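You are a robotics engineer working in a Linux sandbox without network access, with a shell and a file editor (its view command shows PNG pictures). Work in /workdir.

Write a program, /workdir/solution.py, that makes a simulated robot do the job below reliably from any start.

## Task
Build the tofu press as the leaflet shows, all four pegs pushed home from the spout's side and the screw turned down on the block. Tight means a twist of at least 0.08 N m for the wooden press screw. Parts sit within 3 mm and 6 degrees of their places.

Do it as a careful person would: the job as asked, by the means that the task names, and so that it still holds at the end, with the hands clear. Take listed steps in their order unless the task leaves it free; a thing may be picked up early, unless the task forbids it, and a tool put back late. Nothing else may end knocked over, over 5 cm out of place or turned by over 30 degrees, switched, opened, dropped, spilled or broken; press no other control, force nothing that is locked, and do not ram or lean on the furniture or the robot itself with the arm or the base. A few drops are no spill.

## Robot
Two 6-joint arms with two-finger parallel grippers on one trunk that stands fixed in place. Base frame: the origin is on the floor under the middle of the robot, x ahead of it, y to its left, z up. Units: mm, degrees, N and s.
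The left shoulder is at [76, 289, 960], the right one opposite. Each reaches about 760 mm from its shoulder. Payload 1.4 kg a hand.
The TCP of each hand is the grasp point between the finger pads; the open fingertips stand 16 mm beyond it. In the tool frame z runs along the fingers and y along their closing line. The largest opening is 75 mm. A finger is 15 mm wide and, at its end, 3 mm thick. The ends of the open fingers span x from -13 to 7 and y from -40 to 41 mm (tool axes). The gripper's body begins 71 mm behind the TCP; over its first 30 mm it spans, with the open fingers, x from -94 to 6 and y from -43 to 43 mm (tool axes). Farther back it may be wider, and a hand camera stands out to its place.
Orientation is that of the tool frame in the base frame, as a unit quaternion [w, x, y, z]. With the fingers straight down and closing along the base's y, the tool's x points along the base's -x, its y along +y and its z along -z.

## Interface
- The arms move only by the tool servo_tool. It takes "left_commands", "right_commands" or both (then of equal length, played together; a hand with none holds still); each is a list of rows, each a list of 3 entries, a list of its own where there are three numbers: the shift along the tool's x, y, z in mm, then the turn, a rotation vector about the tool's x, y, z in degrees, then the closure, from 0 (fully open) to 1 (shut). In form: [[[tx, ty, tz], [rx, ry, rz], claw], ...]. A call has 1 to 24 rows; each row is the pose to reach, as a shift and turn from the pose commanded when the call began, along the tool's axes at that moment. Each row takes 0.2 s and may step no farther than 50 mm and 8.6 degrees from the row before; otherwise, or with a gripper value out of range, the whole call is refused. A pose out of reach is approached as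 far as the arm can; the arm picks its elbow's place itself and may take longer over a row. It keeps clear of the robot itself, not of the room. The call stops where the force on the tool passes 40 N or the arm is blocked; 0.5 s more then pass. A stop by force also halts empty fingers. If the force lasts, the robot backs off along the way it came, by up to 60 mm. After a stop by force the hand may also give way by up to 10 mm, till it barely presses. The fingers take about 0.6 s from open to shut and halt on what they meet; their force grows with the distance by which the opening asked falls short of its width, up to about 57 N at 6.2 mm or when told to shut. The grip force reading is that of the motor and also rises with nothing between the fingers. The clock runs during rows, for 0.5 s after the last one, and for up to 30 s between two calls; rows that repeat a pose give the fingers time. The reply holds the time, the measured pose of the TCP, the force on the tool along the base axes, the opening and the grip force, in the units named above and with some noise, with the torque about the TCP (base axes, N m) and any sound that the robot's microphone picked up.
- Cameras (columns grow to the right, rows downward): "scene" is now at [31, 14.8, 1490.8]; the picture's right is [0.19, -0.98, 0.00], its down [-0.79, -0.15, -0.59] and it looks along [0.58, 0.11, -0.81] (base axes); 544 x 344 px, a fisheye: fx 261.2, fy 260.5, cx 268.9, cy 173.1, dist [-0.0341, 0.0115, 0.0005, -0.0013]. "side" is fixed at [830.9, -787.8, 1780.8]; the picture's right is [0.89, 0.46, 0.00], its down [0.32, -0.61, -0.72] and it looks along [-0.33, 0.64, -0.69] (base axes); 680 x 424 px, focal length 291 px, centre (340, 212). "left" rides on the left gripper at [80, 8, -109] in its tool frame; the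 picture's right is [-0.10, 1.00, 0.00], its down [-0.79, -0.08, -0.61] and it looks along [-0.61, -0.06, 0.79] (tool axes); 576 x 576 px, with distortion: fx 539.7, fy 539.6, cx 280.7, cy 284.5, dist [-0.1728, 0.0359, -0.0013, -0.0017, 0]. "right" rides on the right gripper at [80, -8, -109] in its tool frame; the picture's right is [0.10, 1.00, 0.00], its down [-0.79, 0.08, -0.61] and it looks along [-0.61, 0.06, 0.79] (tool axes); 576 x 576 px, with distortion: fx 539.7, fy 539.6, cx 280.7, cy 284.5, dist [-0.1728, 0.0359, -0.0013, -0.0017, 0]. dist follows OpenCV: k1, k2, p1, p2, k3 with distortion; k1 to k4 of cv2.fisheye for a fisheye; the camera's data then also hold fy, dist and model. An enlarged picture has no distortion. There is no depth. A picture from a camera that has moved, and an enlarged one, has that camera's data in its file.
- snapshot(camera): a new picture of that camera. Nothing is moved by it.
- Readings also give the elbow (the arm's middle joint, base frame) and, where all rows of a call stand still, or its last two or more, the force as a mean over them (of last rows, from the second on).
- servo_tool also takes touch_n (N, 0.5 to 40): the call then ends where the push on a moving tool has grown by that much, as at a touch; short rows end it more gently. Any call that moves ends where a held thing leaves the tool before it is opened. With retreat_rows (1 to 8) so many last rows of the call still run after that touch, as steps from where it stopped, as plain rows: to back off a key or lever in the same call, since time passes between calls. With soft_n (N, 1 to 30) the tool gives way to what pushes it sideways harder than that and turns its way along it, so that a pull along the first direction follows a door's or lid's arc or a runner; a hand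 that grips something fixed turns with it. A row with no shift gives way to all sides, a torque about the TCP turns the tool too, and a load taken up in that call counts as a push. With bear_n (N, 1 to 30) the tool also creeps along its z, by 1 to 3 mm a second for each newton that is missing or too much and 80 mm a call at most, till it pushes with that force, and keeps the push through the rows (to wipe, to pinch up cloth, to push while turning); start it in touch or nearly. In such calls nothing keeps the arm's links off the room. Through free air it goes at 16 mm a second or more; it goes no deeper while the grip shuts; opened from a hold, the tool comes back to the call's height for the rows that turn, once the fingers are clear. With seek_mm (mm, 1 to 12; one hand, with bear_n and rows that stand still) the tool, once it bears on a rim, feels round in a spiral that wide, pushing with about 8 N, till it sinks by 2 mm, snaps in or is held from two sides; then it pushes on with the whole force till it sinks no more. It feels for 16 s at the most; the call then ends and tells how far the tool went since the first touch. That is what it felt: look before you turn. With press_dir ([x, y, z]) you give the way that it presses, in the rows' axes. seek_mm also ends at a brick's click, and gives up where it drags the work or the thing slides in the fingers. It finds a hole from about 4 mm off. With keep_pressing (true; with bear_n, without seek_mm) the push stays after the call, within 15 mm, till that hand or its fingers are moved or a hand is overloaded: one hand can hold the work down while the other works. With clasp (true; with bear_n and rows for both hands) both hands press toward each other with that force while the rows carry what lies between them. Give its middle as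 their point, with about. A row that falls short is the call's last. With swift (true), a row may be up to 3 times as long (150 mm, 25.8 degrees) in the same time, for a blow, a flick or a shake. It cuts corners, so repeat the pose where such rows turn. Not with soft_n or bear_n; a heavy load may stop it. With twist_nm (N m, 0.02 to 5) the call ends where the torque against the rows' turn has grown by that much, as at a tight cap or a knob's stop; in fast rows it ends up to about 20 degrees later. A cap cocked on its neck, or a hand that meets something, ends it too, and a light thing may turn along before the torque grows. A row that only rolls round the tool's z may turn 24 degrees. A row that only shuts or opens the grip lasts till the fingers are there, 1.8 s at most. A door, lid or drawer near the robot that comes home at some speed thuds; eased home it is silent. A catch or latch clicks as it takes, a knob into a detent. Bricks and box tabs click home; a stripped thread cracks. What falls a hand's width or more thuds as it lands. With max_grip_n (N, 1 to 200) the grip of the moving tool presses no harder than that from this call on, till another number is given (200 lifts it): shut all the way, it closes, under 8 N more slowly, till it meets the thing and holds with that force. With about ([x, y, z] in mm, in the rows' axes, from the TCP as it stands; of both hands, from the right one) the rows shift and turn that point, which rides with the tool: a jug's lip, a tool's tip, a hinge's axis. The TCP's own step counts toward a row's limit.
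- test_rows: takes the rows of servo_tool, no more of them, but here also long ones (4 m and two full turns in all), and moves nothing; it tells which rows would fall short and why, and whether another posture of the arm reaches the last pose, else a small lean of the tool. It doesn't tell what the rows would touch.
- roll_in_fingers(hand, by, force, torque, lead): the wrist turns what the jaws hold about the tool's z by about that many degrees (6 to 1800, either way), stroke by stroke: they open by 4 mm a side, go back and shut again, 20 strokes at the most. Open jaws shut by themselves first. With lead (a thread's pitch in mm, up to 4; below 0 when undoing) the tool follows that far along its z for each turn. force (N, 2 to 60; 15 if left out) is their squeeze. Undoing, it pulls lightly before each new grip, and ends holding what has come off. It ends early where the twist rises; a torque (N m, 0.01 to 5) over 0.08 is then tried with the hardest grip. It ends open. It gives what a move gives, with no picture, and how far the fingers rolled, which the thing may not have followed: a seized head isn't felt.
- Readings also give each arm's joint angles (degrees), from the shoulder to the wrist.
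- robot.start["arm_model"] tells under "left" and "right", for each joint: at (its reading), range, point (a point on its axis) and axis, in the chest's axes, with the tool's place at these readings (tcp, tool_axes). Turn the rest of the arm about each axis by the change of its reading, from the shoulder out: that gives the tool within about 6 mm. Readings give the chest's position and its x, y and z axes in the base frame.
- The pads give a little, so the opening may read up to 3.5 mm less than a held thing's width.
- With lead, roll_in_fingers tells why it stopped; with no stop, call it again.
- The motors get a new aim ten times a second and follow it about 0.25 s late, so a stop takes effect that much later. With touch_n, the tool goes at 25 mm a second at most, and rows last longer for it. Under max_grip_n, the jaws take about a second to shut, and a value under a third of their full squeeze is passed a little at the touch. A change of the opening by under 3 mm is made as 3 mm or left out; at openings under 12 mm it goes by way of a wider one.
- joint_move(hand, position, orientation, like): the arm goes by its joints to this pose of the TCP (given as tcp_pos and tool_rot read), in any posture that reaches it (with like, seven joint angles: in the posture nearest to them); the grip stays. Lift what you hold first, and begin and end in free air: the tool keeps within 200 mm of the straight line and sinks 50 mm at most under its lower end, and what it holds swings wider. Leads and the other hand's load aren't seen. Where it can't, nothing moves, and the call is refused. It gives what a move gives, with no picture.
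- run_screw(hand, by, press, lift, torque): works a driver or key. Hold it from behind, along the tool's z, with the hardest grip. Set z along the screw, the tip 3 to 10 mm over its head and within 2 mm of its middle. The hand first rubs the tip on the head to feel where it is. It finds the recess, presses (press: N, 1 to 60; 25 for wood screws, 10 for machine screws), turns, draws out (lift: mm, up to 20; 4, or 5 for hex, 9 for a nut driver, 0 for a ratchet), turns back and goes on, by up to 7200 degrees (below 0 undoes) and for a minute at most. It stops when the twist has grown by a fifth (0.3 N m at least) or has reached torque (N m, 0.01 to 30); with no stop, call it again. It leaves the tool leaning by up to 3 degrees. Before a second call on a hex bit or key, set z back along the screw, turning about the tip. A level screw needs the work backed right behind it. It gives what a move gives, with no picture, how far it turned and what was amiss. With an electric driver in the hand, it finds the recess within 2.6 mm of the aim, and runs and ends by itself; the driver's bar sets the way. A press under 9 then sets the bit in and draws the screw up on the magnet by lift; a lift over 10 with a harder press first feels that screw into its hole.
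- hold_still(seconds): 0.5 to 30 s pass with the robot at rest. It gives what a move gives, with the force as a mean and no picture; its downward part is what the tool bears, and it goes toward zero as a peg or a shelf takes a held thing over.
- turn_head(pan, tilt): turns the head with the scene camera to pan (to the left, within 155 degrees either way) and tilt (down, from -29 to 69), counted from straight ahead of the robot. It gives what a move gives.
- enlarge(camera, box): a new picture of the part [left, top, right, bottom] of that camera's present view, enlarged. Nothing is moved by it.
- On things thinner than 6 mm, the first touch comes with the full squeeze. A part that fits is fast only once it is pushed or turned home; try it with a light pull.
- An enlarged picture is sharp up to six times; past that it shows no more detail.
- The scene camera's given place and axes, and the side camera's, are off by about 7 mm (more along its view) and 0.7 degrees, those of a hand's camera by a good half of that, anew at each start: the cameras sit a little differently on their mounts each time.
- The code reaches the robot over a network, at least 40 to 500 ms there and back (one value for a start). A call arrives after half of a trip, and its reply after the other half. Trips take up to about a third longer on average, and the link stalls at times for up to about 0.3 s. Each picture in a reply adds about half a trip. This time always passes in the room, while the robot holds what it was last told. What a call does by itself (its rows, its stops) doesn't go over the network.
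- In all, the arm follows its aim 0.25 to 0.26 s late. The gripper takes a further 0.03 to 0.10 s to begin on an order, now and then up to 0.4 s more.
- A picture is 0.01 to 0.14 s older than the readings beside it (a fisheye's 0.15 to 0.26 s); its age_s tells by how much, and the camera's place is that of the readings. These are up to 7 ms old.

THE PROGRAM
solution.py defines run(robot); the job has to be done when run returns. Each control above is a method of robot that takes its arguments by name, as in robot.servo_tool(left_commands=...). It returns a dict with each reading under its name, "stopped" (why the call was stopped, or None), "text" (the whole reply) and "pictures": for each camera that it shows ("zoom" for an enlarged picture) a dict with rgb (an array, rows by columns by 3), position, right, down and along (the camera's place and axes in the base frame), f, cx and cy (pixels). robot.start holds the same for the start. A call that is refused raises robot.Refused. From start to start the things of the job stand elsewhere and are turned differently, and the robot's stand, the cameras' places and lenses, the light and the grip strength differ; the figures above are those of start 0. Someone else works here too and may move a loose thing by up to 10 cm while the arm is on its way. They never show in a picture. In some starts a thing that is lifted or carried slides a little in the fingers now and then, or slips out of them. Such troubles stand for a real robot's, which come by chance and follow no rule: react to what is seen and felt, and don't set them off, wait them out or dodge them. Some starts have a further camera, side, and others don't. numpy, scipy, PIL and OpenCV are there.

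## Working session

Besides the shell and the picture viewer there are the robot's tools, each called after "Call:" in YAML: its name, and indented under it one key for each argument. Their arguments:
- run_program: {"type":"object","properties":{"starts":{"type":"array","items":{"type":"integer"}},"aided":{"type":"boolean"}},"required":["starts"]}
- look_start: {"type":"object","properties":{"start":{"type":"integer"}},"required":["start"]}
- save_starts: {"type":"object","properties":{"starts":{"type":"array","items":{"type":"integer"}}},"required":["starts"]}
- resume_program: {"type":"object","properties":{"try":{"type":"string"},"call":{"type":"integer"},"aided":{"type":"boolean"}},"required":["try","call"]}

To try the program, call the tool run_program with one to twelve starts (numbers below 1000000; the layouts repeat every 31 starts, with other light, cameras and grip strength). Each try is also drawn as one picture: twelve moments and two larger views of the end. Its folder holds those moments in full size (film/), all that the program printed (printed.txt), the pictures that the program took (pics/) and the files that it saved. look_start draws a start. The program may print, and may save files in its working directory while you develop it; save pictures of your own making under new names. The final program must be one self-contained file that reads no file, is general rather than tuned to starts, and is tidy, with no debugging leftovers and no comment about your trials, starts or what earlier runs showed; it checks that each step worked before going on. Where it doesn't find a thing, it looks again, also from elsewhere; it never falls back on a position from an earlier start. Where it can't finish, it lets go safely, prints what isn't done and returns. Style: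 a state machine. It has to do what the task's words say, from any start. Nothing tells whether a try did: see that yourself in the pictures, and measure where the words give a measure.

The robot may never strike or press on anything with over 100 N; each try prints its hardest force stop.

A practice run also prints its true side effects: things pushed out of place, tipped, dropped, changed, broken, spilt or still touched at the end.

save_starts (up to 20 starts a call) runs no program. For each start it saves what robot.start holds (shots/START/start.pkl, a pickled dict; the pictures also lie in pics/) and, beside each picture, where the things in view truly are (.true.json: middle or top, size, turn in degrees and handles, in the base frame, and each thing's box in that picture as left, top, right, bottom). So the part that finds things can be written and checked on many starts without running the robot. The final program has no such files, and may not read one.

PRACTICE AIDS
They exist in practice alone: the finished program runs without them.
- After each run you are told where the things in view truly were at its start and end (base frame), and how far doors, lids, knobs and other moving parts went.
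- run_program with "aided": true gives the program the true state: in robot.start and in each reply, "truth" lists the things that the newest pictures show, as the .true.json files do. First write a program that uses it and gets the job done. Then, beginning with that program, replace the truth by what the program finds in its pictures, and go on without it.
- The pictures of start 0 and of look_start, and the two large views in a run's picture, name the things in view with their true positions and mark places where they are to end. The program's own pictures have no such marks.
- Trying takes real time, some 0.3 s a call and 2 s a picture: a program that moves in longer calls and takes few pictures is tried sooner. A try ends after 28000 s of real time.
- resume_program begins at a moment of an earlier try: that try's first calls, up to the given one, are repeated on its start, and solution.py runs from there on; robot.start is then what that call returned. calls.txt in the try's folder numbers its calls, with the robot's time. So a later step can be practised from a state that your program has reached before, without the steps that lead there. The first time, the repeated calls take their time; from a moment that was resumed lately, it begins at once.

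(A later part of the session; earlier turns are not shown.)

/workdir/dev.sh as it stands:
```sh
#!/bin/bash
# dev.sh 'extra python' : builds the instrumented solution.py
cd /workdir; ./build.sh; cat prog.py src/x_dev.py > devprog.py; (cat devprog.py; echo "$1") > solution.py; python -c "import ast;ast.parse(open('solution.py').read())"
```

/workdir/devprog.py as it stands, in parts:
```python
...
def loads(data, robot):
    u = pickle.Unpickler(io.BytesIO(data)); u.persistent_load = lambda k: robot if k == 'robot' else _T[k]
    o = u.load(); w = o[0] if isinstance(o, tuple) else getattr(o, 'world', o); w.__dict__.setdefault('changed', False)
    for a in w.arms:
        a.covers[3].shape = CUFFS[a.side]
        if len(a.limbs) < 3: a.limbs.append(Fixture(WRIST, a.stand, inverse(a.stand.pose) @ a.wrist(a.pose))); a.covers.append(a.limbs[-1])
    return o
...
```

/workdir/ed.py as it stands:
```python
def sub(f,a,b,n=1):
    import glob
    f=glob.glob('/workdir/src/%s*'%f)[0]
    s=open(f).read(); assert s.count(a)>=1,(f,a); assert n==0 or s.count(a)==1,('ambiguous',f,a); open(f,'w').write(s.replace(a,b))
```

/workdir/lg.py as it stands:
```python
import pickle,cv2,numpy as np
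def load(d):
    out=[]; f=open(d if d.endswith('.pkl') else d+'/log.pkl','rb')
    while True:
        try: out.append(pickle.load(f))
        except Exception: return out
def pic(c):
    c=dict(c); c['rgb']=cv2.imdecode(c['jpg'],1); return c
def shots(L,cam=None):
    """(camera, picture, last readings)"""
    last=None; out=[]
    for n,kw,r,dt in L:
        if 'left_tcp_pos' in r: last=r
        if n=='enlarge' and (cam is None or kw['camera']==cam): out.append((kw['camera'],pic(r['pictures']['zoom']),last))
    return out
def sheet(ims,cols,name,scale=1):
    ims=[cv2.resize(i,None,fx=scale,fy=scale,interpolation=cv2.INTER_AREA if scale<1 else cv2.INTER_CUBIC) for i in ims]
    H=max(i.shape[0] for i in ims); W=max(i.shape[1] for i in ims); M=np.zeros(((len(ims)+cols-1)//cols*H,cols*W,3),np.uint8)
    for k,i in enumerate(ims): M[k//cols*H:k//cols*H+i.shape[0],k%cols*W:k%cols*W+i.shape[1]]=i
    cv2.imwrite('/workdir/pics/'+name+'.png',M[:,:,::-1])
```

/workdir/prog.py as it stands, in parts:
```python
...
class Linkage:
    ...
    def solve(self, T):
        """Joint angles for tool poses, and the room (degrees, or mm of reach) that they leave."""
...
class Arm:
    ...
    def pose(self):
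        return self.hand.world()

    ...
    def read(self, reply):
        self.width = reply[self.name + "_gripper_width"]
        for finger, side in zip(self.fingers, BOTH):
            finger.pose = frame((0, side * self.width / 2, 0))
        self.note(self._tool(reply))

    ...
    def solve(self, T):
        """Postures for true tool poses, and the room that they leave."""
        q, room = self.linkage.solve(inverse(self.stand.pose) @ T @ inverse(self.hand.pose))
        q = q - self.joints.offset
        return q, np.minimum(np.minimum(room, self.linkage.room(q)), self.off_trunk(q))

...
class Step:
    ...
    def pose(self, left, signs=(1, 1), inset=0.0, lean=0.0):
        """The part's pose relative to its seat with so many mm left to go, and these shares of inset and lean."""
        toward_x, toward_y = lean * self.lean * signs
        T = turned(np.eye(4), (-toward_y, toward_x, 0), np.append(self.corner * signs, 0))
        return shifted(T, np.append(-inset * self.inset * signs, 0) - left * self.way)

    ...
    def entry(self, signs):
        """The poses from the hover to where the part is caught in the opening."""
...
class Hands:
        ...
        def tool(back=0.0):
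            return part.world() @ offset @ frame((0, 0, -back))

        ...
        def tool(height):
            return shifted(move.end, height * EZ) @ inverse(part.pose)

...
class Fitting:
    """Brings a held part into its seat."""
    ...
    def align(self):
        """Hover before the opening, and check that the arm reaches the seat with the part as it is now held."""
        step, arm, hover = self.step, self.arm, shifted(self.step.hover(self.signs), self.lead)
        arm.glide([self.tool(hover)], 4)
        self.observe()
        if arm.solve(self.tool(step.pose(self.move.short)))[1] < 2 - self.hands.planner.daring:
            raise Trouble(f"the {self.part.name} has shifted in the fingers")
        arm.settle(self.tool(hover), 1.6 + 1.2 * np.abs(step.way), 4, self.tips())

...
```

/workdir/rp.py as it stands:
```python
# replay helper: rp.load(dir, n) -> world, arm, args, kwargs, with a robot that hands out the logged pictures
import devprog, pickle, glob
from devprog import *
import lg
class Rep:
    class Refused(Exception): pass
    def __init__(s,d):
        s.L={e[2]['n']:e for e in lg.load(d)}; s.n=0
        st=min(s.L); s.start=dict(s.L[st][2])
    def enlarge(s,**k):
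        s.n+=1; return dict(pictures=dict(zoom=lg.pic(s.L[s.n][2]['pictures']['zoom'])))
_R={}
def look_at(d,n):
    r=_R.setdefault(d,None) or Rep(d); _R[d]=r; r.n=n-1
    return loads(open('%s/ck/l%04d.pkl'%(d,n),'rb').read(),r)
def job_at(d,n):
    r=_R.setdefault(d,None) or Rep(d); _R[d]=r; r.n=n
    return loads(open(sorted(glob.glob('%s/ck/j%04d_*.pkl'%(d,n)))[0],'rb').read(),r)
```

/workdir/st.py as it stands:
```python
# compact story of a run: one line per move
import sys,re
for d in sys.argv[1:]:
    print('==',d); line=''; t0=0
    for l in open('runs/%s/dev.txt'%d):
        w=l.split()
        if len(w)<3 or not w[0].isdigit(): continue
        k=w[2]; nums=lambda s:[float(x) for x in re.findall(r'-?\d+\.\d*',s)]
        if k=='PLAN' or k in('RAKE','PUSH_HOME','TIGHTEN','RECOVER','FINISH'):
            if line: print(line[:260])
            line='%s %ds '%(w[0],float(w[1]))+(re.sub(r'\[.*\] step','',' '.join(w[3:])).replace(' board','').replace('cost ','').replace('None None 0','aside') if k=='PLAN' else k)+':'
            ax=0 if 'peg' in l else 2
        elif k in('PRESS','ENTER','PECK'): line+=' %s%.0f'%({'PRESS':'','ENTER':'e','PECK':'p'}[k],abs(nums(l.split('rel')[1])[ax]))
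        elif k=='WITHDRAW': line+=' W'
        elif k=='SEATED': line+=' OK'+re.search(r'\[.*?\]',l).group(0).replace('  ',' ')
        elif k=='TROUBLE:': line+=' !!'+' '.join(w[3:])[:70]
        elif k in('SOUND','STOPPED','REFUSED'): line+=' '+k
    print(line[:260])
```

```bash
cd /workdir; cat > e_p.py <<'E'
from ed import sub
sub('70','''        if arm.solve(self.tool(step.pose(self.move.short)))[1] < 2 - self.hands.planner.daring:
''','''        route = np.array([self.tool(pose) for pose in step.entry(self.signs) + [step.pose(self.move.short)]])
        if arm.solve(route)[1].min() < 3 - 1.5 * self.hands.planner.daring:
''')
sub('70','check that the arm reaches the seat with','check that the arm reaches all the way with')
E
python e_p.py; ./dev.sh 'STOP = lambda job: job.troubles >= 9 or job.world.robot.clock > 3200'; cat > j4.py <<'E'
# least room along the whole entry at the start of each fit, as held
from rp import *
import glob,rp
out=[]
for d in sorted(glob.glob('runs/023_*')):
    for p in sorted(glob.glob(d+'/ck/j*_fit.pkl')):
        job=loads(open(p,'rb').read(),None); f=Fitting(job.hands,job.move,job.step); m=job.move; s=job.step
        out.append((float(m.arm.solve(np.array([f.tool(T) for T in s.entry(m.signs)+[s.pose(m.short)]]))[1].min()),d[9:],p[-12:-8],m.part.name))
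print(len(out)); print(*sorted(out)[:12],sep='\n')
E
python j4.py; timeout 400 python -u fake.py 2 2>&1 | tail -3
```

```text
173
(-0.9534033890530509, 'start30', '0152', 'end board')
(9.209956258330578, 'start110', '0321', 'peg')
(10.455802451386148, 'start29', '0274', 'grate')
(10.733897213691733, 'start21', '0630', 'screw')
(12.181961285196678, 'start28', '0132', 'end board')
(12.835851869110286, 'start26', '0131', 'end board')
(13.669336208385744, 'start24', '0128', 'end board')
(13.734756373454843, 'start21', '0191', 'grate')
(14.862289061941524, 'start24', '0198', 'grate')
(15.186534852206933, 'start27', '0155', 'end board')
(15.53847091063983, 'start23', '0133', 'end board')
(15.913325428769028, 'start22', '0471', 'beam')
    start,saved,known,edge,top,leaf=pickle.load(open('worlds/%d.pkl'%st,'rb'))
                                                ~~~~^^^^^^^^^^^^^^^^^^^^^^^^^
FileNotFoundError: [Errno 2] No such file or directory: 'worlds/2.pkl'
```

```bash
cd /workdir; timeout 400 python -u fake.py 3 2>&1 | tail -2; rm -rf src_bak7; cp -r src src_bak7; tail -1 solution.py
```

```text
stroke right 57 90 [ 0.6 -0.2 -0.8] 0.3s
cpu 26 sim 825 looks 185
STOP = lambda job: job.troubles >= 9 or job.world.robot.clock > 3200
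```

Call:
run_program:
  starts: [30,124,125,126,127,128,129,130,131,132,133,134]

```text
start 30: the program ran to its end; ended at 621 s after 343 calls; force stops 0; side effects: none; picture: runs/024_start30/film.png
truly, at the start (base frame, mm): tofu press base middle [569.0, -90.0, 771.0], turned -90.0 degrees; long side board middle [650.0, 229.0, 781.0], turned -94.0 degrees; long side board middle [595.0, 233.0, 781.0], turned -94.0 degrees; short end board middle [543.0, 282.0, 777.0], turned -94.0 degrees; short end board middle [488.0, 286.0, 777.0], turned -94.0 degrees; slatted drain grate middle [400.0, -395.0, 755.0], turned -83.0 degrees; press lid middle [502.0, -383.0, 776.0], turned -83.0 degrees; round pressure block middle [392.0, -62.0, 753.0], turned -128.0 degrees; press upright middle [646.0, -368.0, 757.0], turned 7.0 degrees; press upright middle [585.0, -376.0, 757.0], turned 7.0 degrees; cross beam middle [527.0, -513.0, 758.0], turned 7.0 degrees; locking peg middle [413.0, 348.0, 755.0], turned -94.0 degrees; locking peg middle [409.0, 304.0, 755.0], turned -94.0 degrees; locking peg middle [406.0, 260.0, 755.0], turned -94.0 degrees; locking peg middle [403.0, 217.0, 755.0], turned -94.0 degrees; wooden press screw middle [401.0, 26.0, 749.0], turned -10.0 degrees
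truly, at the end (base frame, mm): tofu press base middle [466.0, -91.0, 771.0], turned -89.0 degrees; long side board middle [431.0, -92.0, 795.0], turned -89.0 degrees; long side board middle [523.0, -91.0, 795.0], turned -89.0 degrees; short end board middle [476.0, -20.0, 799.0], turned -179.0 degrees; short end board middle [478.0, -163.0, 799.0], turned -179.0 degrees; slatted drain grate middle [477.0, -91.0, 777.0], turned 91.0 degrees; press lid middle [477.0, -91.0, 814.0], turned 91.0 degrees; round pressure block middle [476.0, -91.0, 848.0], turned 134.0 degrees; press upright middle [646.0, -368.0, 757.0], turned 7.0 degrees; press upright middle [585.0, -376.0, 757.0], turned 7.0 degrees; cross beam middle [527.0, -513.0, 758.0], turned 7.0 degrees; locking peg middle [413.0, 348.0, 755.0], turned -94.0 degrees; locking peg middle [409.0, 304.0, 755.0], turned -94.0 degrees; locking peg middle [406.0, 260.0, 755.0], turned -94.0 degrees; locking peg middle [403.0, 217.0, 755.0], turned -94.0 degrees; wooden press screw middle [474.0, 447.0, 749.0], turned -170.0 degrees
choose: cannot reshape array of size 0 into shape (0,newaxis)
choose: cannot reshape array of size 0 into shape (0,newaxis)
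choose: cannot reshape array of size 0 into shape (0,newaxis)
choose: cannot reshape array of size 0 into shape (0,newaxis)
choose: cannot reshape array of size 0 into shape (0,newaxis)
choose: cannot reshape array of size 0 into shape (0,newaxis)
choose: cannot reshape array of size 0 into shape (0,newaxis)
choose: the upright is out of reach
choose: cannot reshape array of size 0 into shape (0,newaxis)
Not done: upright not fitted, upright not fitted, peg not fitted, peg not fitted, beam not fitted, peg not fitted, peg not fitted, screw not fitted, screw not tight
steps 7 troubles 9 calls 343 clock 511.1 cpu 174

start 124: the program ran to its end; ended at 1837 s after 1036 calls; force stops 0; side effects: none; picture: runs/024_start124/film.png
truly, at the start (base frame, mm): tofu press base middle [585.0, -87.0, 771.0], turned -84.0 degrees; long side board middle [665.0, 234.0, 781.0], turned -89.0 degrees; long side board middle [610.0, 233.0, 781.0], turned -89.0 degrees; short end board middle [555.0, 277.0, 777.0], turned -89.0 degrees; short end board middle [500.0, 277.0, 777.0], turned -89.0 degrees; slatted drain grate middle [393.0, -369.0, 755.0], turned -92.0 degrees; press lid middle [496.0, -372.0, 776.0], turned -92.0 degrees; round pressure block middle [412.0, 44.0, 753.0], turned 95.0 degrees; press upright middle [641.0, -378.0, 757.0], turned -2.0 degrees; press upright middle [579.0, -376.0, 757.0], turned -2.0 degrees; cross beam middle [503.0, -504.0, 758.0], turned -2.0 degrees; locking peg middle [419.0, 333.0, 755.0], turned -89.0 degrees; locking peg middle [420.0, 289.0, 755.0], turned -89.0 degrees; locking peg middle [420.0, 245.0, 755.0], turned -89.0 degrees; locking peg middle [421.0, 201.0, 755.0], turned -89.0 degrees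; wooden press screw middle [416.0, -93.0, 749.0], turned -92.0 degrees
truly, at the end (base frame, mm): tofu press base middle [446.0, -89.0, 771.0], turned -91.0 degrees; long side board middle [412.0, -89.0, 795.0], turned -91.0 degrees; long side board middle [504.0, -91.0, 795.0], turned -91.0 degrees; short end board middle [459.0, -18.0, 799.0], turned -1.0 degrees; short end board middle [457.0, -161.0, 799.0], turned -1.0 degrees; slatted drain grate middle [458.0, -89.0, 777.0], turned 89.0 degrees; press lid middle [458.0, -92.0, 814.0], turned -91.0 degrees; round pressure block middle [458.0, -92.0, 848.0], turned -46.0 degrees; press upright middle [456.0, -214.0, 840.0], turned 89.0 degrees; press upright middle [459.0, 36.0, 840.0], turned 89.0 degrees; cross beam middle [458.0, -88.0, 881.0], turned 89.0 degrees; locking peg middle [453.0, 35.0, 785.0], turned -91.0 degrees; locking peg middle [450.0, -213.0, 896.0], turned -92.0 degrees; locking peg middle [454.0, 37.0, 896.0], turned -91.0 degrees; locking peg middle [450.0, -214.0, 785.0], turned -91.0 degrees; wooden press screw middle [458.0, -88.0, 894.0], turned 130.0 degrees
The press is built and its screw is tight.
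steps 15 troubles 0 calls 1036 clock 1836.2 cpu 190

start 125: the program ran to its end; ended at 1819 s after 947 calls; force stops 0; side effects: none; picture: runs/024_start125/film.png
truly, at the start (base frame, mm): tofu press base middle [538.0, -38.0, 771.0], turned -91.0 degrees; long side board middle [613.0, 288.0, 781.0], turned -88.0 degrees; long side board middle [558.0, 286.0, 781.0], turned -88.0 degrees; short end board middle [501.0, 329.0, 777.0], turned -88.0 degrees; short end board middle [446.0, 327.0, 777.0], turned -88.0 degrees; slatted drain grate middle [357.0, -336.0, 755.0], turned -88.0 degrees; press lid middle [460.0, -332.0, 776.0], turned -88.0 degrees; round pressure block middle [479.0, 186.0, 760.0], turned -167.0 degrees; press upright middle [605.0, -328.0, 757.0], turned 2.0 degrees; press upright middle [543.0, -331.0, 757.0], turned 2.0 degrees; cross beam middle [475.0, -463.0, 758.0], turned 2.0 degrees; locking peg middle [364.0, 380.0, 755.0], turned -88.0 degrees; locking peg middle [366.0, 336.0, 755.0], turned -88.0 degrees; locking peg middle [368.0, 292.0, 755.0], turned -88.0 degrees; locking peg middle [370.0, 248.0, 755.0], turned -88.0 degrees; wooden press screw middle [337.0, -92.0, 749.0], turned -141.0 degrees
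truly, at the end (base frame, mm): tofu press base middle [457.0, -71.0, 771.0], turned -89.0 degrees; long side board middle [422.0, -72.0, 795.0], turned -90.0 degrees; long side board middle [514.0, -71.0, 795.0], turned -89.0 degrees; short end board middle [468.0, 0.0, 799.0], turned 1.0 degrees; short end board middle [468.0, -142.0, 799.0], turned -179.0 degrees; slatted drain grate middle [468.0, -70.0, 777.0], turned -90.0 degrees; press lid middle [467.0, -71.0, 814.0], turned -90.0 degrees; round pressure block middle [468.0, -70.0, 848.0], turned -166.0 degrees; press upright middle [470.0, -195.0, 840.0], turned 91.0 degrees; press upright middle [467.0, 55.0, 840.0], turned 90.0 degrees; cross beam middle [469.0, -70.0, 881.0], turned 91.0 degrees; locking peg middle [463.0, -196.0, 785.0], turned -90.0 degrees; locking peg middle [464.0, -195.0, 896.0], turned -90.0 degrees; locking peg middle [462.0, 55.0, 896.0], turned -90.0 degrees; locking peg middle [462.0, 54.0, 785.0], turned -89.0 degrees; wooden press screw middle [469.0, -70.0, 894.0], turned 131.0 degrees
fetch: the upright is not where it was expected
The press is built and its screw is tight.
steps 15 troubles 1 calls 947 clock 1818.0 cpu 169

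start 126: the program ran to its end; ended at 1691 s after 1032 calls; force stops 0; side effects: none; picture: runs/024_start126/film.png
truly, at the start (base frame, mm): tofu press base middle [502.0, -85.0, 771.0], turned -93.0 degrees; long side board middle [620.0, 225.0, 781.0], turned -90.0 degrees; long side board middle [565.0, 225.0, 781.0], turned -90.0 degrees; short end board middle [510.0, 270.0, 777.0], turned -90.0 degrees; short end board middle [455.0, 270.0, 777.0], turned -90.0 degrees; slatted drain grate middle [351.0, -366.0, 755.0], turned -91.0 degrees; press lid middle [454.0, -368.0, 776.0], turned -91.0 degrees; round pressure block middle [337.0, -8.0, 753.0], turned -81.0 degrees; press upright middle [599.0, -372.0, 757.0], turned -1.0 degrees; press upright middle [537.0, -371.0, 757.0], turned -1.0 degrees; cross beam middle [462.0, -500.0, 758.0], turned -1.0 degrees; locking peg middle [375.0, 327.0, 755.0], turned -90.0 degrees; locking peg middle [375.0, 283.0, 755.0], turned -90.0 degrees; locking peg middle [375.0, 239.0, 755.0], turned -90.0 degrees; locking peg middle [375.0, 195.0, 755.0], turned -90.0 degrees; wooden press screw middle [334.0, -161.0, 749.0], turned -80.0 degrees
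truly, at the end (base frame, mm): tofu press base middle [469.0, -86.0, 771.0], turned -92.0 degrees; long side board middle [434.0, -85.0, 795.0], turned -92.0 degrees; long side board middle [526.0, -87.0, 795.0], turned -92.0 degrees; short end board middle [482.0, -15.0, 799.0], turned -2.0 degrees; short end board middle [477.0, -157.0, 799.0], turned -1.0 degrees; slatted drain grate middle [480.0, -87.0, 777.0], turned 88.0 degrees; press lid middle [479.0, -85.0, 814.0], turned -92.0 degrees; round pressure block middle [478.0, -85.0, 848.0], turned -168.0 degrees; press upright middle [476.0, -211.0, 840.0], turned 88.0 degrees; press upright middle [483.0, 38.0, 840.0], turned 88.0 degrees; cross beam middle [480.0, -87.0, 881.0], turned 88.0 degrees; locking peg middle [471.0, -211.0, 896.0], turned -92.0 degrees; locking peg middle [478.0, 39.0, 785.0], turned -92.0 degrees; locking peg middle [478.0, 39.0, 896.0], turned -92.0 degrees; locking peg middle [470.0, -211.0, 785.0], turned -91.0 degrees; wooden press screw middle [480.0, -87.0, 894.0], turned 69.0 degrees
fetch: the upright is not where it was expected
The press is built and its screw is tight.
steps 15 troubles 1 calls 1032 clock 1690.7 cpu 190

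start 127: the program ran to its end; ended at 2310 s after 1168 calls; force stops 0; side effects: none; picture: runs/024_start127/film.png
truly, at the start (base frame, mm): tofu press base middle [570.0, 10.0, 771.0], turned -90.0 degrees; long side board middle [670.0, 325.0, 781.0], turned -90.0 degrees; long side board middle [615.0, 325.0, 781.0], turned -90.0 degrees; short end board middle [560.0, 370.0, 777.0], turned -90.0 degrees; short end board middle [505.0, 370.0, 777.0], turned -90.0 degrees; slatted drain grate middle [392.0, -112.0, 748.0], turned -176.0 degrees; press lid middle [508.0, -276.0, 776.0], turned -93.0 degrees; round pressure block middle [408.0, 4.0, 753.0], turned 51.0 degrees; press upright middle [653.0, -286.0, 757.0], turned -3.0 degrees; press upright middle [591.0, -283.0, 757.0], turned -3.0 degrees; cross beam middle [510.0, -408.0, 758.0], turned -3.0 degrees; locking peg middle [425.0, 427.0, 755.0], turned -90.0 degrees; locking peg middle [425.0, 383.0, 755.0], turned -90.0 degrees; locking peg middle [425.0, 339.0, 755.0], turned -90.0 degrees; locking peg middle [425.0, 295.0, 755.0], turned -90.0 degrees; wooden press screw middle [397.0, 104.0, 749.0], turned -113.0 degrees
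truly, at the end (base frame, mm): tofu press base middle [456.0, 21.0, 771.0], turned -92.0 degrees; long side board middle [421.0, 23.0, 795.0], turned -92.0 degrees; long side board middle [513.0, 20.0, 795.0], turned -92.0 degrees; short end board middle [470.0, 93.0, 799.0], turned 178.0 degrees; short end board middle [465.0, -50.0, 799.0], turned 178.0 degrees; slatted drain grate middle [466.0, 21.0, 777.0], turned -92.0 degrees; press lid middle [466.0, 23.0, 814.0], turned -92.0 degrees; round pressure block middle [466.0, 23.0, 848.0], turned -61.0 degrees; press upright middle [463.0, -103.0, 840.0], turned 88.0 degrees; press upright middle [470.0, 146.0, 840.0], turned 88.0 degrees; cross beam middle [467.0, 22.0, 881.0], turned 88.0 degrees; locking peg middle [457.0, -103.0, 896.0], turned -92.0 degrees; locking peg middle [465.0, 147.0, 896.0], turned -92.0 degrees; locking peg middle [465.0, 147.0, 785.0], turned -92.0 degrees; locking peg middle [457.0, -103.0, 785.0], turned -92.0 degrees; wooden press screw middle [467.0, 22.0, 894.0], turned 48.0 degrees
fit: the end board does not go in
rake: the upright is not where it was expected
The press is built and its screw is tight.
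steps 15 troubles 2 calls 1168 clock 2308.0 cpu 202

start 128: the program ran to its end; ended at 1900 s after 1060 calls; force stops 0; side effects: none; picture: runs/024_start128/film.png
truly, at the start (base frame, mm): tofu press base middle [594.0, 14.0, 771.0], turned -93.0 degrees; long side board middle [661.0, 339.0, 781.0], turned -90.0 degrees; long side board middle [606.0, 339.0, 781.0], turned -90.0 degrees; short end board middle [551.0, 384.0, 777.0], turned -90.0 degrees; short end board middle [496.0, 384.0, 777.0], turned -90.0 degrees; slatted drain grate middle [384.0, -101.0, 748.0], turned -109.0 degrees; press lid middle [512.0, -277.0, 776.0], turned -94.0 degrees; round pressure block middle [419.0, 153.0, 753.0], turned 17.0 degrees; press upright middle [656.0, -289.0, 757.0], turned -4.0 degrees; press upright middle [595.0, -285.0, 757.0], turned -4.0 degrees; cross beam middle [513.0, -409.0, 758.0], turned -4.0 degrees; locking peg middle [417.0, 441.0, 755.0], turned -90.0 degrees; locking peg middle [417.0, 397.0, 755.0], turned -90.0 degrees; locking peg middle [416.0, 353.0, 755.0], turned -90.0 degrees; locking peg middle [416.0, 309.0, 755.0], turned -90.0 degrees; wooden press screw middle [423.0, 68.0, 749.0], turned 87.0 degrees
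truly, at the end (base frame, mm): tofu press base middle [460.0, 34.0, 771.0], turned -93.0 degrees; long side board middle [426.0, 35.0, 795.0], turned -93.0 degrees; long side board middle [517.0, 30.0, 795.0], turned -93.0 degrees; short end board middle [475.0, 104.0, 799.0], turned 177.0 degrees; short end board middle [467.0, -39.0, 799.0], turned 177.0 degrees; slatted drain grate middle [471.0, 32.0, 777.0], turned -93.0 degrees; press lid middle [471.0, 31.0, 814.0], turned -93.0 degrees; round pressure block middle [470.0, 32.0, 848.0], turned -107.0 degrees; press upright middle [465.0, -91.0, 840.0], turned 87.0 degrees; press upright middle [478.0, 158.0, 840.0], turned 87.0 degrees; cross beam middle [472.0, 34.0, 881.0], turned 87.0 degrees; locking peg middle [459.0, -91.0, 785.0], turned -93.0 degrees; locking peg middle [459.0, -90.0, 896.0], turned -93.0 degrees; locking peg middle [472.0, 158.0, 785.0], turned -92.0 degrees; locking peg middle [472.0, 160.0, 896.0], turned -93.0 degrees; wooden press screw middle [472.0, 34.0, 894.0], turned 47.0 degrees
The press is built and its screw is tight.
steps 15 troubles 0 calls 1060 clock 1899.1 cpu 193

start 129: the program ran to its end; ended at 2011 s after 1018 calls; force stops 0; side effects: none; picture: runs/024_start129/film.png
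truly, at the start (base frame, mm): tofu press base middle [543.0, -90.0, 771.0], turned -87.0 degrees; long side board middle [610.0, 221.0, 781.0], turned -91.0 degrees; long side board middle [555.0, 222.0, 781.0], turned -91.0 degrees; short end board middle [501.0, 268.0, 777.0], turned -91.0 degrees; short end board middle [446.0, 270.0, 777.0], turned -91.0 degrees; slatted drain grate middle [360.0, -390.0, 755.0], turned -86.0 degrees; press lid middle [463.0, -383.0, 776.0], turned -86.0 degrees; round pressure block middle [468.0, 141.0, 760.0], turned -91.0 degrees; press upright middle [608.0, -376.0, 757.0], turned 4.0 degrees; press upright middle [546.0, -380.0, 757.0], turned 4.0 degrees; cross beam middle [482.0, -514.0, 758.0], turned 4.0 degrees; locking peg middle [367.0, 329.0, 755.0], turned -91.0 degrees; locking peg middle [366.0, 285.0, 755.0], turned -91.0 degrees; locking peg middle [365.0, 241.0, 755.0], turned -91.0 degrees; locking peg middle [364.0, 197.0, 755.0], turned -91.0 degrees; wooden press screw middle [346.0, -201.0, 749.0], turned -129.0 degrees
truly, at the end (base frame, mm): tofu press base middle [446.0, -91.0, 771.0], turned -90.0 degrees; long side board middle [411.0, -92.0, 795.0], turned -90.0 degrees; long side board middle [503.0, -91.0, 795.0], turned -90.0 degrees; short end board middle [455.0, -20.0, 799.0], turned 1.0 degrees; short end board middle [456.0, -163.0, 799.0], turned 0.0 degrees; slatted drain grate middle [456.0, -92.0, 777.0], turned 90.0 degrees; press lid middle [455.0, -91.0, 814.0], turned 90.0 degrees; round pressure block middle [455.0, -90.0, 848.0], turned -60.0 degrees; press upright middle [457.0, -216.0, 840.0], turned 90.0 degrees; press upright middle [456.0, 34.0, 840.0], turned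 90.0 degrees; cross beam middle [457.0, -90.0, 881.0], turned 90.0 degrees; locking peg middle [450.0, 34.0, 785.0], turned -90.0 degrees; locking peg middle [450.0, 35.0, 896.0], turned -90.0 degrees; locking peg middle [452.0, -215.0, 896.0], turned -90.0 degrees; locking peg middle [452.0, -215.0, 785.0], turned -90.0 degrees; wooden press screw middle [457.0, -90.0, 894.0], turned 50.0 degrees
The press is built and its screw is tight.
steps 15 troubles 0 calls 1018 clock 2009.2 cpu 158

start 130: the program ran to its end; ended at 1701 s after 1067 calls; force stops 0; side effects: none; picture: runs/024_start130/film.png
truly, at the start (base frame, mm): tofu press base middle [469.0, -140.0, 771.0], turned -90.0 degrees; long side board middle [570.0, 175.0, 781.0], turned -90.0 degrees; long side board middle [515.0, 175.0, 781.0], turned -90.0 degrees; short end board middle [460.0, 220.0, 777.0], turned -90.0 degrees; short end board middle [405.0, 220.0, 777.0], turned -90.0 degrees; slatted drain grate middle [288.0, -226.0, 748.0], turned -178.0 degrees; press lid middle [415.0, -421.0, 776.0], turned -87.0 degrees; round pressure block middle [430.0, 92.0, 760.0], turned -90.0 degrees; press upright middle [560.0, -415.0, 757.0], turned 3.0 degrees; press upright middle [498.0, -418.0, 757.0], turned 3.0 degrees; cross beam middle [433.0, -552.0, 758.0], turned 3.0 degrees; locking peg middle [325.0, 277.0, 755.0], turned -90.0 degrees; locking peg middle [325.0, 233.0, 755.0], turned -90.0 degrees; locking peg middle [325.0, 189.0, 755.0], turned -90.0 degrees; locking peg middle [325.0, 145.0, 755.0], turned -90.0 degrees; wooden press screw middle [476.0, 380.0, 749.0], turned -38.0 degrees
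truly, at the end (base frame, mm): tofu press base middle [455.0, -138.0, 771.0], turned -89.0 degrees; long side board middle [420.0, -139.0, 795.0], turned -89.0 degrees; long side board middle [512.0, -138.0, 795.0], turned -89.0 degrees; short end board middle [465.0, -67.0, 799.0], turned 1.0 degrees; short end board middle [466.0, -210.0, 799.0], turned -179.0 degrees; slatted drain grate middle [465.0, -137.0, 777.0], turned -89.0 degrees; press lid middle [466.0, -139.0, 814.0], turned 91.0 degrees; round pressure block middle [466.0, -139.0, 848.0], turned -50.0 degrees; press upright middle [467.0, -262.0, 840.0], turned 91.0 degrees; press upright middle [464.0, -13.0, 840.0], turned 91.0 degrees; cross beam middle [466.0, -137.0, 881.0], turned 91.0 degrees; locking peg middle [458.0, -12.0, 896.0], turned -90.0 degrees; locking peg middle [458.0, -13.0, 785.0], turned -89.0 degrees; locking peg middle [462.0, -262.0, 896.0], turned -91.0 degrees; locking peg middle [462.0, -262.0, 785.0], turned -89.0 degrees; wooden press screw middle [466.0, -137.0, 894.0], turned 51.0 degrees
fetch: the right hand has met something on its way to the upright
fetch: the peg is not where it was expected
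The press is built and its screw is tight.
steps 15 troubles 2 calls 1067 clock 1700.3 cpu 188

start 131: the program ran to its end; ended at 1830 s after 1060 calls; force stops 0; side effects: none; picture: runs/024_start131/film.png
truly, at the start (base frame, mm): tofu press base middle [532.0, 12.0, 771.0], turned -88.0 degrees; long side board middle [620.0, 325.0, 781.0], turned -90.0 degrees; long side board middle [565.0, 325.0, 781.0], turned -90.0 degrees; short end board middle [510.0, 370.0, 777.0], turned -90.0 degrees; short end board middle [455.0, 370.0, 777.0], turned -90.0 degrees; slatted drain grate middle [369.0, -279.0, 755.0], turned -91.0 degrees; press lid middle [472.0, -281.0, 776.0], turned -91.0 degrees; round pressure block middle [358.0, 106.0, 753.0], turned -24.0 degrees; press upright middle [617.0, -285.0, 757.0], turned -1.0 degrees; press upright middle [555.0, -284.0, 757.0], turned -1.0 degrees; cross beam middle [479.0, -413.0, 758.0], turned -1.0 degrees; locking peg middle [375.0, 427.0, 755.0], turned -90.0 degrees; locking peg middle [375.0, 383.0, 755.0], turned -90.0 degrees; locking peg middle [375.0, 339.0, 755.0], turned -90.0 degrees; locking peg middle [375.0, 295.0, 755.0], turned -90.0 degrees; wooden press screw middle [372.0, 183.0, 772.0], turned 114.0 degrees
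truly, at the end (base frame, mm): tofu press base middle [462.0, 22.0, 771.0], turned -91.0 degrees; long side board middle [427.0, 22.0, 795.0], turned -91.0 degrees; long side board middle [519.0, 20.0, 795.0], turned 89.0 degrees; short end board middle [473.0, 92.0, 799.0], turned -1.0 degrees; short end board middle [471.0, -51.0, 799.0], turned 179.0 degrees; slatted drain grate middle [473.0, 21.0, 777.0], turned -91.0 degrees; press lid middle [472.0, 23.0, 814.0], turned 89.0 degrees; round pressure block middle [471.0, 22.0, 848.0], turned -15.0 degrees; press upright middle [470.0, -104.0, 840.0], turned 89.0 degrees; press upright middle [475.0, 146.0, 840.0], turned 89.0 degrees; cross beam middle [474.0, 21.0, 881.0], turned 89.0 degrees; locking peg middle [465.0, -104.0, 785.0], turned -91.0 degrees; locking peg middle [469.0, 146.0, 785.0], turned -91.0 degrees; locking peg middle [465.0, -104.0, 896.0], turned -91.0 degrees; locking peg middle [470.0, 145.0, 896.0], turned -91.0 degrees; wooden press screw middle [474.0, 21.0, 894.0], turned 108.0 degrees
The press is built and its screw is tight.
steps 15 troubles 0 calls 1060 clock 1828.9 cpu 198

start 132: the program ran to its end; ended at 1757 s after 1093 calls; force stops 0; side effects: none; picture: runs/024_start132/film.png
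truly, at the start (base frame, mm): tofu press base middle [575.0, 59.0, 771.0], turned -90.0 degrees; long side board middle [663.0, 373.0, 781.0], turned -91.0 degrees; long side board middle [608.0, 374.0, 781.0], turned -91.0 degrees; short end board middle [553.0, 419.0, 777.0], turned -91.0 degrees; short end board middle [498.0, 420.0, 777.0], turned -91.0 degrees; slatted drain grate middle [415.0, -232.0, 755.0], turned 85.0 degrees; press lid middle [511.0, -232.0, 776.0], turned -94.0 degrees; round pressure block middle [370.0, 170.0, 753.0], turned 18.0 degrees; press upright middle [656.0, -243.0, 757.0], turned -4.0 degrees; press upright middle [594.0, -239.0, 757.0], turned -4.0 degrees; cross beam middle [513.0, -364.0, 758.0], turned -4.0 degrees; locking peg middle [419.0, 478.0, 755.0], turned -91.0 degrees; locking peg middle [419.0, 434.0, 755.0], turned -91.0 degrees; locking peg middle [418.0, 390.0, 755.0], turned -91.0 degrees; locking peg middle [418.0, 346.0, 755.0], turned -91.0 degrees; wooden press screw middle [384.0, 52.0, 749.0], turned 57.0 degrees
truly, at the end (base frame, mm): tofu press base middle [473.0, 55.0, 771.0], turned -93.0 degrees; long side board middle [438.0, 56.0, 795.0], turned -93.0 degrees; long side board middle [531.0, 51.0, 795.0], turned -93.0 degrees; short end board middle [489.0, 125.0, 799.0], turned 177.0 degrees; short end board middle [481.0, -18.0, 799.0], turned 177.0 degrees; slatted drain grate middle [485.0, 52.0, 777.0], turned -93.0 degrees; press lid middle [484.0, 53.0, 814.0], turned -93.0 degrees; round pressure block middle [485.0, 53.0, 848.0], turned 74.0 degrees; press upright middle [477.0, -71.0, 840.0], turned 87.0 degrees; press upright middle [491.0, 179.0, 840.0], turned 87.0 degrees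; cross beam middle [485.0, 54.0, 881.0], turned 87.0 degrees; locking peg middle [471.0, -70.0, 785.0], turned -93.0 degrees; locking peg middle [486.0, 179.0, 896.0], turned -93.0 degrees; locking peg middle [485.0, 180.0, 785.0], turned -93.0 degrees; locking peg middle [471.0, -70.0, 896.0], turned -93.0 degrees; wooden press screw middle [485.0, 54.0, 894.0], turned 87.0 degrees
The press is built and its screw is tight.
steps 15 troubles 0 calls 1093 clock 1756.5 cpu 167

start 133: the program ran to its end; ended at 613 s after 279 calls; force stops 0; side effects: none; picture: runs/024_start133/film.png
truly, at the start (base frame, mm): tofu press base middle [563.0, -50.0, 771.0], turned -90.0 degrees; long side board middle [657.0, 273.0, 781.0], turned -90.0 degrees; long side board middle [602.0, 273.0, 781.0], turned -90.0 degrees; short end board middle [547.0, 318.0, 777.0], turned -90.0 degrees; short end board middle [492.0, 318.0, 777.0], turned -90.0 degrees; slatted drain grate middle [412.0, -340.0, 755.0], turned -86.0 degrees; press lid middle [514.0, -333.0, 776.0], turned -86.0 degrees; round pressure block middle [527.0, 179.0, 760.0], turned 10.0 degrees; press upright middle [659.0, -326.0, 757.0], turned 4.0 degrees; press upright middle [597.0, -330.0, 757.0], turned 4.0 degrees; cross beam middle [533.0, -464.0, 758.0], turned 4.0 degrees; locking peg middle [412.0, 375.0, 755.0], turned -90.0 degrees; locking peg middle [412.0, 331.0, 755.0], turned -90.0 degrees; locking peg middle [412.0, 287.0, 755.0], turned -90.0 degrees; locking peg middle [412.0, 243.0, 755.0], turned -90.0 degrees; wooden press screw middle [394.0, 68.0, 749.0], turned -1.0 degrees
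truly, at the end (base frame, mm): tofu press base middle [466.0, -72.0, 771.0], turned -89.0 degrees; long side board middle [431.0, -72.0, 795.0], turned -89.0 degrees; long side board middle [494.0, -72.0, 775.0], turned -89.0 degrees; short end board middle [547.0, 318.0, 777.0], turned -90.0 degrees; short end board middle [461.0, 496.0, 770.0], turned 59.0 degrees; slatted drain grate middle [412.0, -340.0, 755.0], turned -86.0 degrees; press lid middle [509.0, -334.0, 776.0], turned -86.0 degrees; round pressure block middle [527.0, 179.0, 760.0], turned 10.0 degrees; press upright middle [659.0, -326.0, 757.0], turned 4.0 degrees; press upright middle [597.0, -330.0, 757.0], turned 4.0 degrees; cross beam middle [533.0, -464.0, 758.0], turned 4.0 degrees; locking peg middle [412.0, 375.0, 755.0], turned -90.0 degrees; locking peg middle [412.0, 331.0, 755.0], turned -90.0 degrees; locking peg middle [412.0, 287.0, 755.0], turned -90.0 degrees; locking peg middle [412.0, 243.0, 755.0], turned -90.0 degrees; wooden press screw middle [388.0, 477.0, 749.0], turned -171.0 degrees
fit: the end board has shifted in the fingers
fit: the end board does not go in
search: no long board is found
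search: no long board is found
search: no long board is found
choose: the long board is out of reach
choose: the long board is out of reach
fetch: the right hand has missed the long board
fetch: the right hand has missed the long board
Not done: long board not fitted, end board not fitted, end board not fitted, grate not fitted, lid not fitted, block not fitted, upright not fitted, upright not fitted, peg not fitted, peg not fitted, beam not fitted, peg not fitted, peg not fitted, screw not fitted, screw not tight
steps 1 troubles 9 calls 279 clock 613.3 cpu 239

start 134: the program ran to its end; ended at 1701 s after 1052 calls; force stops 0; side effects: none; picture: runs/024_start134/film.png
truly, at the start (base frame, mm): tofu press base middle [501.0, -33.0, 771.0], turned -86.0 degrees; long side board middle [620.0, 275.0, 781.0], turned -90.0 degrees; long side board middle [565.0, 275.0, 781.0], turned -90.0 degrees; short end board middle [510.0, 320.0, 777.0], turned -90.0 degrees; short end board middle [455.0, 320.0, 777.0], turned -90.0 degrees; slatted drain grate middle [356.0, -327.0, 755.0], turned -90.0 degrees; press lid middle [459.0, -326.0, 776.0], turned -90.0 degrees; round pressure block middle [294.0, 172.0, 753.0], turned -22.0 degrees; press upright middle [604.0, -327.0, 757.0], turned 0.0 degrees; press upright middle [542.0, -327.0, 757.0], turned 0.0 degrees; cross beam middle [471.0, -458.0, 758.0], turned 0.0 degrees; locking peg middle [375.0, 377.0, 755.0], turned -90.0 degrees; locking peg middle [375.0, 333.0, 755.0], turned -90.0 degrees; locking peg middle [375.0, 289.0, 755.0], turned -90.0 degrees; locking peg middle [375.0, 245.0, 755.0], turned -90.0 degrees; wooden press screw middle [337.0, -6.0, 749.0], turned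 -12.0 degrees
truly, at the end (base frame, mm): tofu press base middle [466.0, -58.0, 771.0], turned -89.0 degrees; long side board middle [431.0, -59.0, 795.0], turned -89.0 degrees; long side board middle [523.0, -57.0, 795.0], turned -89.0 degrees; short end board middle [476.0, 13.0, 799.0], turned -179.0 degrees; short end board middle [479.0, -129.0, 799.0], turned -179.0 degrees; slatted drain grate middle [476.0, -59.0, 777.0], turned -89.0 degrees; press lid middle [478.0, -58.0, 814.0], turned 91.0 degrees; round pressure block middle [479.0, -58.0, 848.0], turned -71.0 degrees; press upright middle [480.0, -183.0, 840.0], turned 91.0 degrees; press upright middle [475.0, 67.0, 840.0], turned 91.0 degrees; cross beam middle [478.0, -57.0, 881.0], turned 91.0 degrees; locking peg middle [474.0, -182.0, 785.0], turned -89.0 degrees; locking peg middle [469.0, 67.0, 785.0], turned -89.0 degrees; locking peg middle [475.0, -182.0, 896.0], turned -89.0 degrees; locking peg middle [469.0, 67.0, 896.0], turned -89.0 degrees; wooden press screw middle [478.0, -57.0, 894.0], turned 91.0 degrees
fetch: the right hand has met something on its way to the block
fetch: the right hand has met something on its way to the block
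The press is built and its screw is tight.
steps 15 troubles 2 calls 1052 clock 1700.6 cpu 197
```

```bash
cd /workdir; python st.py 024_start30 024_start133 024_start127 | grep -v TIGHTEN | cut -c1-220; grep -A14 'TROUBLE: BUG' runs/024_start30/dev.txt | head -30 | cut -c1-170
```

```text
== 024_start30
22 64s block left 2.7 w45  aside:
44 105s screw left 6.6 w57  aside:
64 150s base left 1.9 w49  aside:
77 174s long left 1.3 w17  0 (-1, -1) 0: e2 1 OK[ 0.2 -0.2 0.5]
101 207s long left 1.5 w17  1 (1, -1) 0: e2 1 OK[-0.2 0.2 0.4]
125 241s end left 3.7 w12  aside:
143 275s end left 3.5 w12  2 (1, 1) 0: e54 46 32 24 15 2 1 OK[-0.1 -0.1 0.3]
174 317s end left 0.5 w12  3 (1, 1) 0: e54 43 31 25 21 11 1 OK[-0.4 0.7 0.5]
203 359s grate right 3.8 w14  4 (-1, -1) 0: e50 39 20 2 0 OK[-0.6 -0.2 -0.3]
232 409s lid right 0.1 w20  5 (-1, -1) 0: e35 26 9 1 OK[-0.3 0.3 -1. ]
259 457s block left 1.3 w45  6 (1, 1) 0: e5 1 OK[-0.6 0. -0.8]
285 500s RECOVER: !!BUG Traceback (most recent call last):
295 511s RECOVER: !!BUG Traceback (most recent call last):
301 511s RECOVER: !!BUG Traceback (most recent call last):
307 511s RECOVER: !!BUG Traceback (most recent call last):
313 511s RECOVER: !!BUG Traceback (most recent call last):
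319 511s RECOVER: !!BUG Traceback (most recent call last):
325 511s RECOVER: !!BUG Traceback (most recent call last):
331 511s RECOVER: !!the upright is out of reach
337 511s RECOVER: !!BUG Traceback (most recent call last):
== 024_start133
21 59s screw left 6.9 w57  aside:
40 104s base left 1.9 w49  aside:
54 129s long left 1.3 w17  0 (-1, -1) 0: e7 0 OK[-0.  0.5 0.5]
78 165s long left 1.6 w17  1 (1, -1) 0: e0 0 OK[ 0.1 -0.1 0.4]
107 206s end left 2.9 w12  aside:
126 242s end left 2.8 w12  2 (1, 1) 0: !!the end board has shifted in the fingers
140 265s RECOVER:
149 286s RECOVER:
158 294s end left 3.2 w12  2 (1, 1) 0: e55 62 49 49 23 28 26 25 25 25 26 24 W !!the end board does not go in
195 365s RECOVER:
204 381s RECOVER: !!no long board is found
214 389s RECOVER: !!no long board is found
221 389s RECOVER: !!no long board is found
228 389s RECOVER: !!the long board is out of reach
234 389s RECOVER: !!the long board is out of reach
240 389s RECOVER:
246 389s long right 19.0 w68  aside: !!the right hand has missed the long board
258 552s RECOVER:
267 560s long right 16.7 w68  aside: !!the right hand has missed the long board
== 024_start127
21 62s grate right 6.7 w14  aside:
38 99s screw left 6.4 w57  aside:
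56 142s block left 2.7 w45  aside:
76 191s base left 1.9 w49  aside:
89 220s long left 1.3 w17  0 (1, -1) 0: e1 1 OK[0.4 0.4 0.3]
112 260s long left 1.3 w17  1 (1, -1) 0: e0 0 OK[0. 0.4 0.2]
136 304s end left 0.2 w12  2 (1, 1) 0: e53 42 32 24 16 8 0 OK[-0.4 0.4 0.3]
167 359s end left 3.0 w12  3 (1, -1) 0: e53 44 31 27 28 31 31 27 30 26 30 28 30 28 30 W !!the end board does not go in
210 448s RECOVER:
218 467s RECOVER:
227 475s end left 0.2 w12  3 (1, -1) 0: e52 40 30 26 17 6 0 OK[-0.1 -0.  0.6]
259 537s grate right 4.6 w14  4 (-1, -1) 0: e56 44 30 10 1 OK[-1. -0.1 -0.3]
286 593s lid right 0.1 w20  5 (-1, -1) 0: e35 26 7 5 5 4 4 4 W e36 30 16 0 OK[-0.1 1.4 -0.6]
331 690s block left 1.3 w45  6 (1, 1) 0: e2 0 OK[-0.9 1.3 -0.6]
356 736s RAKE: !!the upright is not where it was expected
360 748s RECOVER:
369 760s upright right 4.2 w34  7 (1, -1) 0: e36 26 9 1 OK[ 0.2 -0.5 0.1]
394 817s RAKE:
403 839s upright right 3.2 w34  8 (1, -1) 0: e34 26 9 1 OK[ 0.8 -0.3 -0.1]
431 890s peg left 7.2 w16  9 (1, 1) 12: e45 36 34 15 11 OK[-10.5  0.7 -0. ]
462 950s PUSH_HOME:
472 968s peg left 4.4 w16  10 (1, 1) 12: e45 34 17 10 OK[-9.6 0.4 -1.1]
497 1015s PUSH_HOME:
508 1044s beam right 2.9 w42  11 (-1, 1) 0: e41 33 14 0 OK[0.8 0.4 0. ]
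537 1101s peg left 3.0 w16  12 (1, 1) 0: e35 26 9 4 OK[-0.8 0.6 -2.5]
563 1151s peg left 2.4 w16  13 (1, 1) 0: e33 23 5 4 OK[ 0.9 0.1 -0.7]
588 1195s screw left 4.1 w57  14 (1, 1) 0: e13 2 0 OK[ 0.8 0.3 -0.6]
620 1254s PUSH_HOME:
1000 1997s PUSH_HOME:
1095 2156s PUSH_HOME:
1140 2239s PUSH_HOME:
1152 2265s PUSH_HOME:
1168 2308s FINISH:
 295  511.1 TROUBLE: BUG Traceback (most recent call last):
  File "solution.py", line 2666, in _
    try: return old(job)
                ~~~^^^^^
  File "solution.py", line 2443, in choose
    self.move, self.step = planner.toward(parts, step)
                           ~~~~~~~~~~~~~~^^^^^^^^^^^^^
  File "solution.py", line 1829, in toward
    detour = self.stopover(part, self.relay(part, onward, lane) if twice else onward, lane, firsts[part], limit)
  File "solution.py", line 1771, in stopover
    for poses in self.places(part, lane, margin):
                 ~~~~~~~~~~~^^^^^^^^^^^^^^^^^^^^
  File "solution.py", line 1764, in places
    for spots in itertools.zip_longest(*[self.spots(part, R, lane, margin) for R in attitudes]):
                                         ~~~~~~~~~~^^^^^^^^^^^^^^^^^^^^^^^
--
 301  511.1 TROUBLE: BUG Traceback (most recent call last):
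  File "solution.py", line 2666, in _
    try: return old(job)
                ~~~^^^^^
  File "solution.py", line 2443, in choose
    self.move, self.step = planner.toward(parts, step)
                           ~~~~~~~~~~~~~~^^^^^^^^^^^^^
  File "solution.py", line 1829, in toward
    detour = self.stopover(part, self.relay(part, onward, lane) if twice else onward, lane, firsts[part], limit)
  File "solution.py", line 1771, in stopover
    for poses in self.places(part, lane, margin):
                 ~~~~~~~~~~~^^^^^^^^^^^^^^^^^^^^
  File "solution.py", line 1764, in places
    for spots in itertools.zip_longest(*[self.spots(part, R, lane, margin) for R in attitudes]):
```

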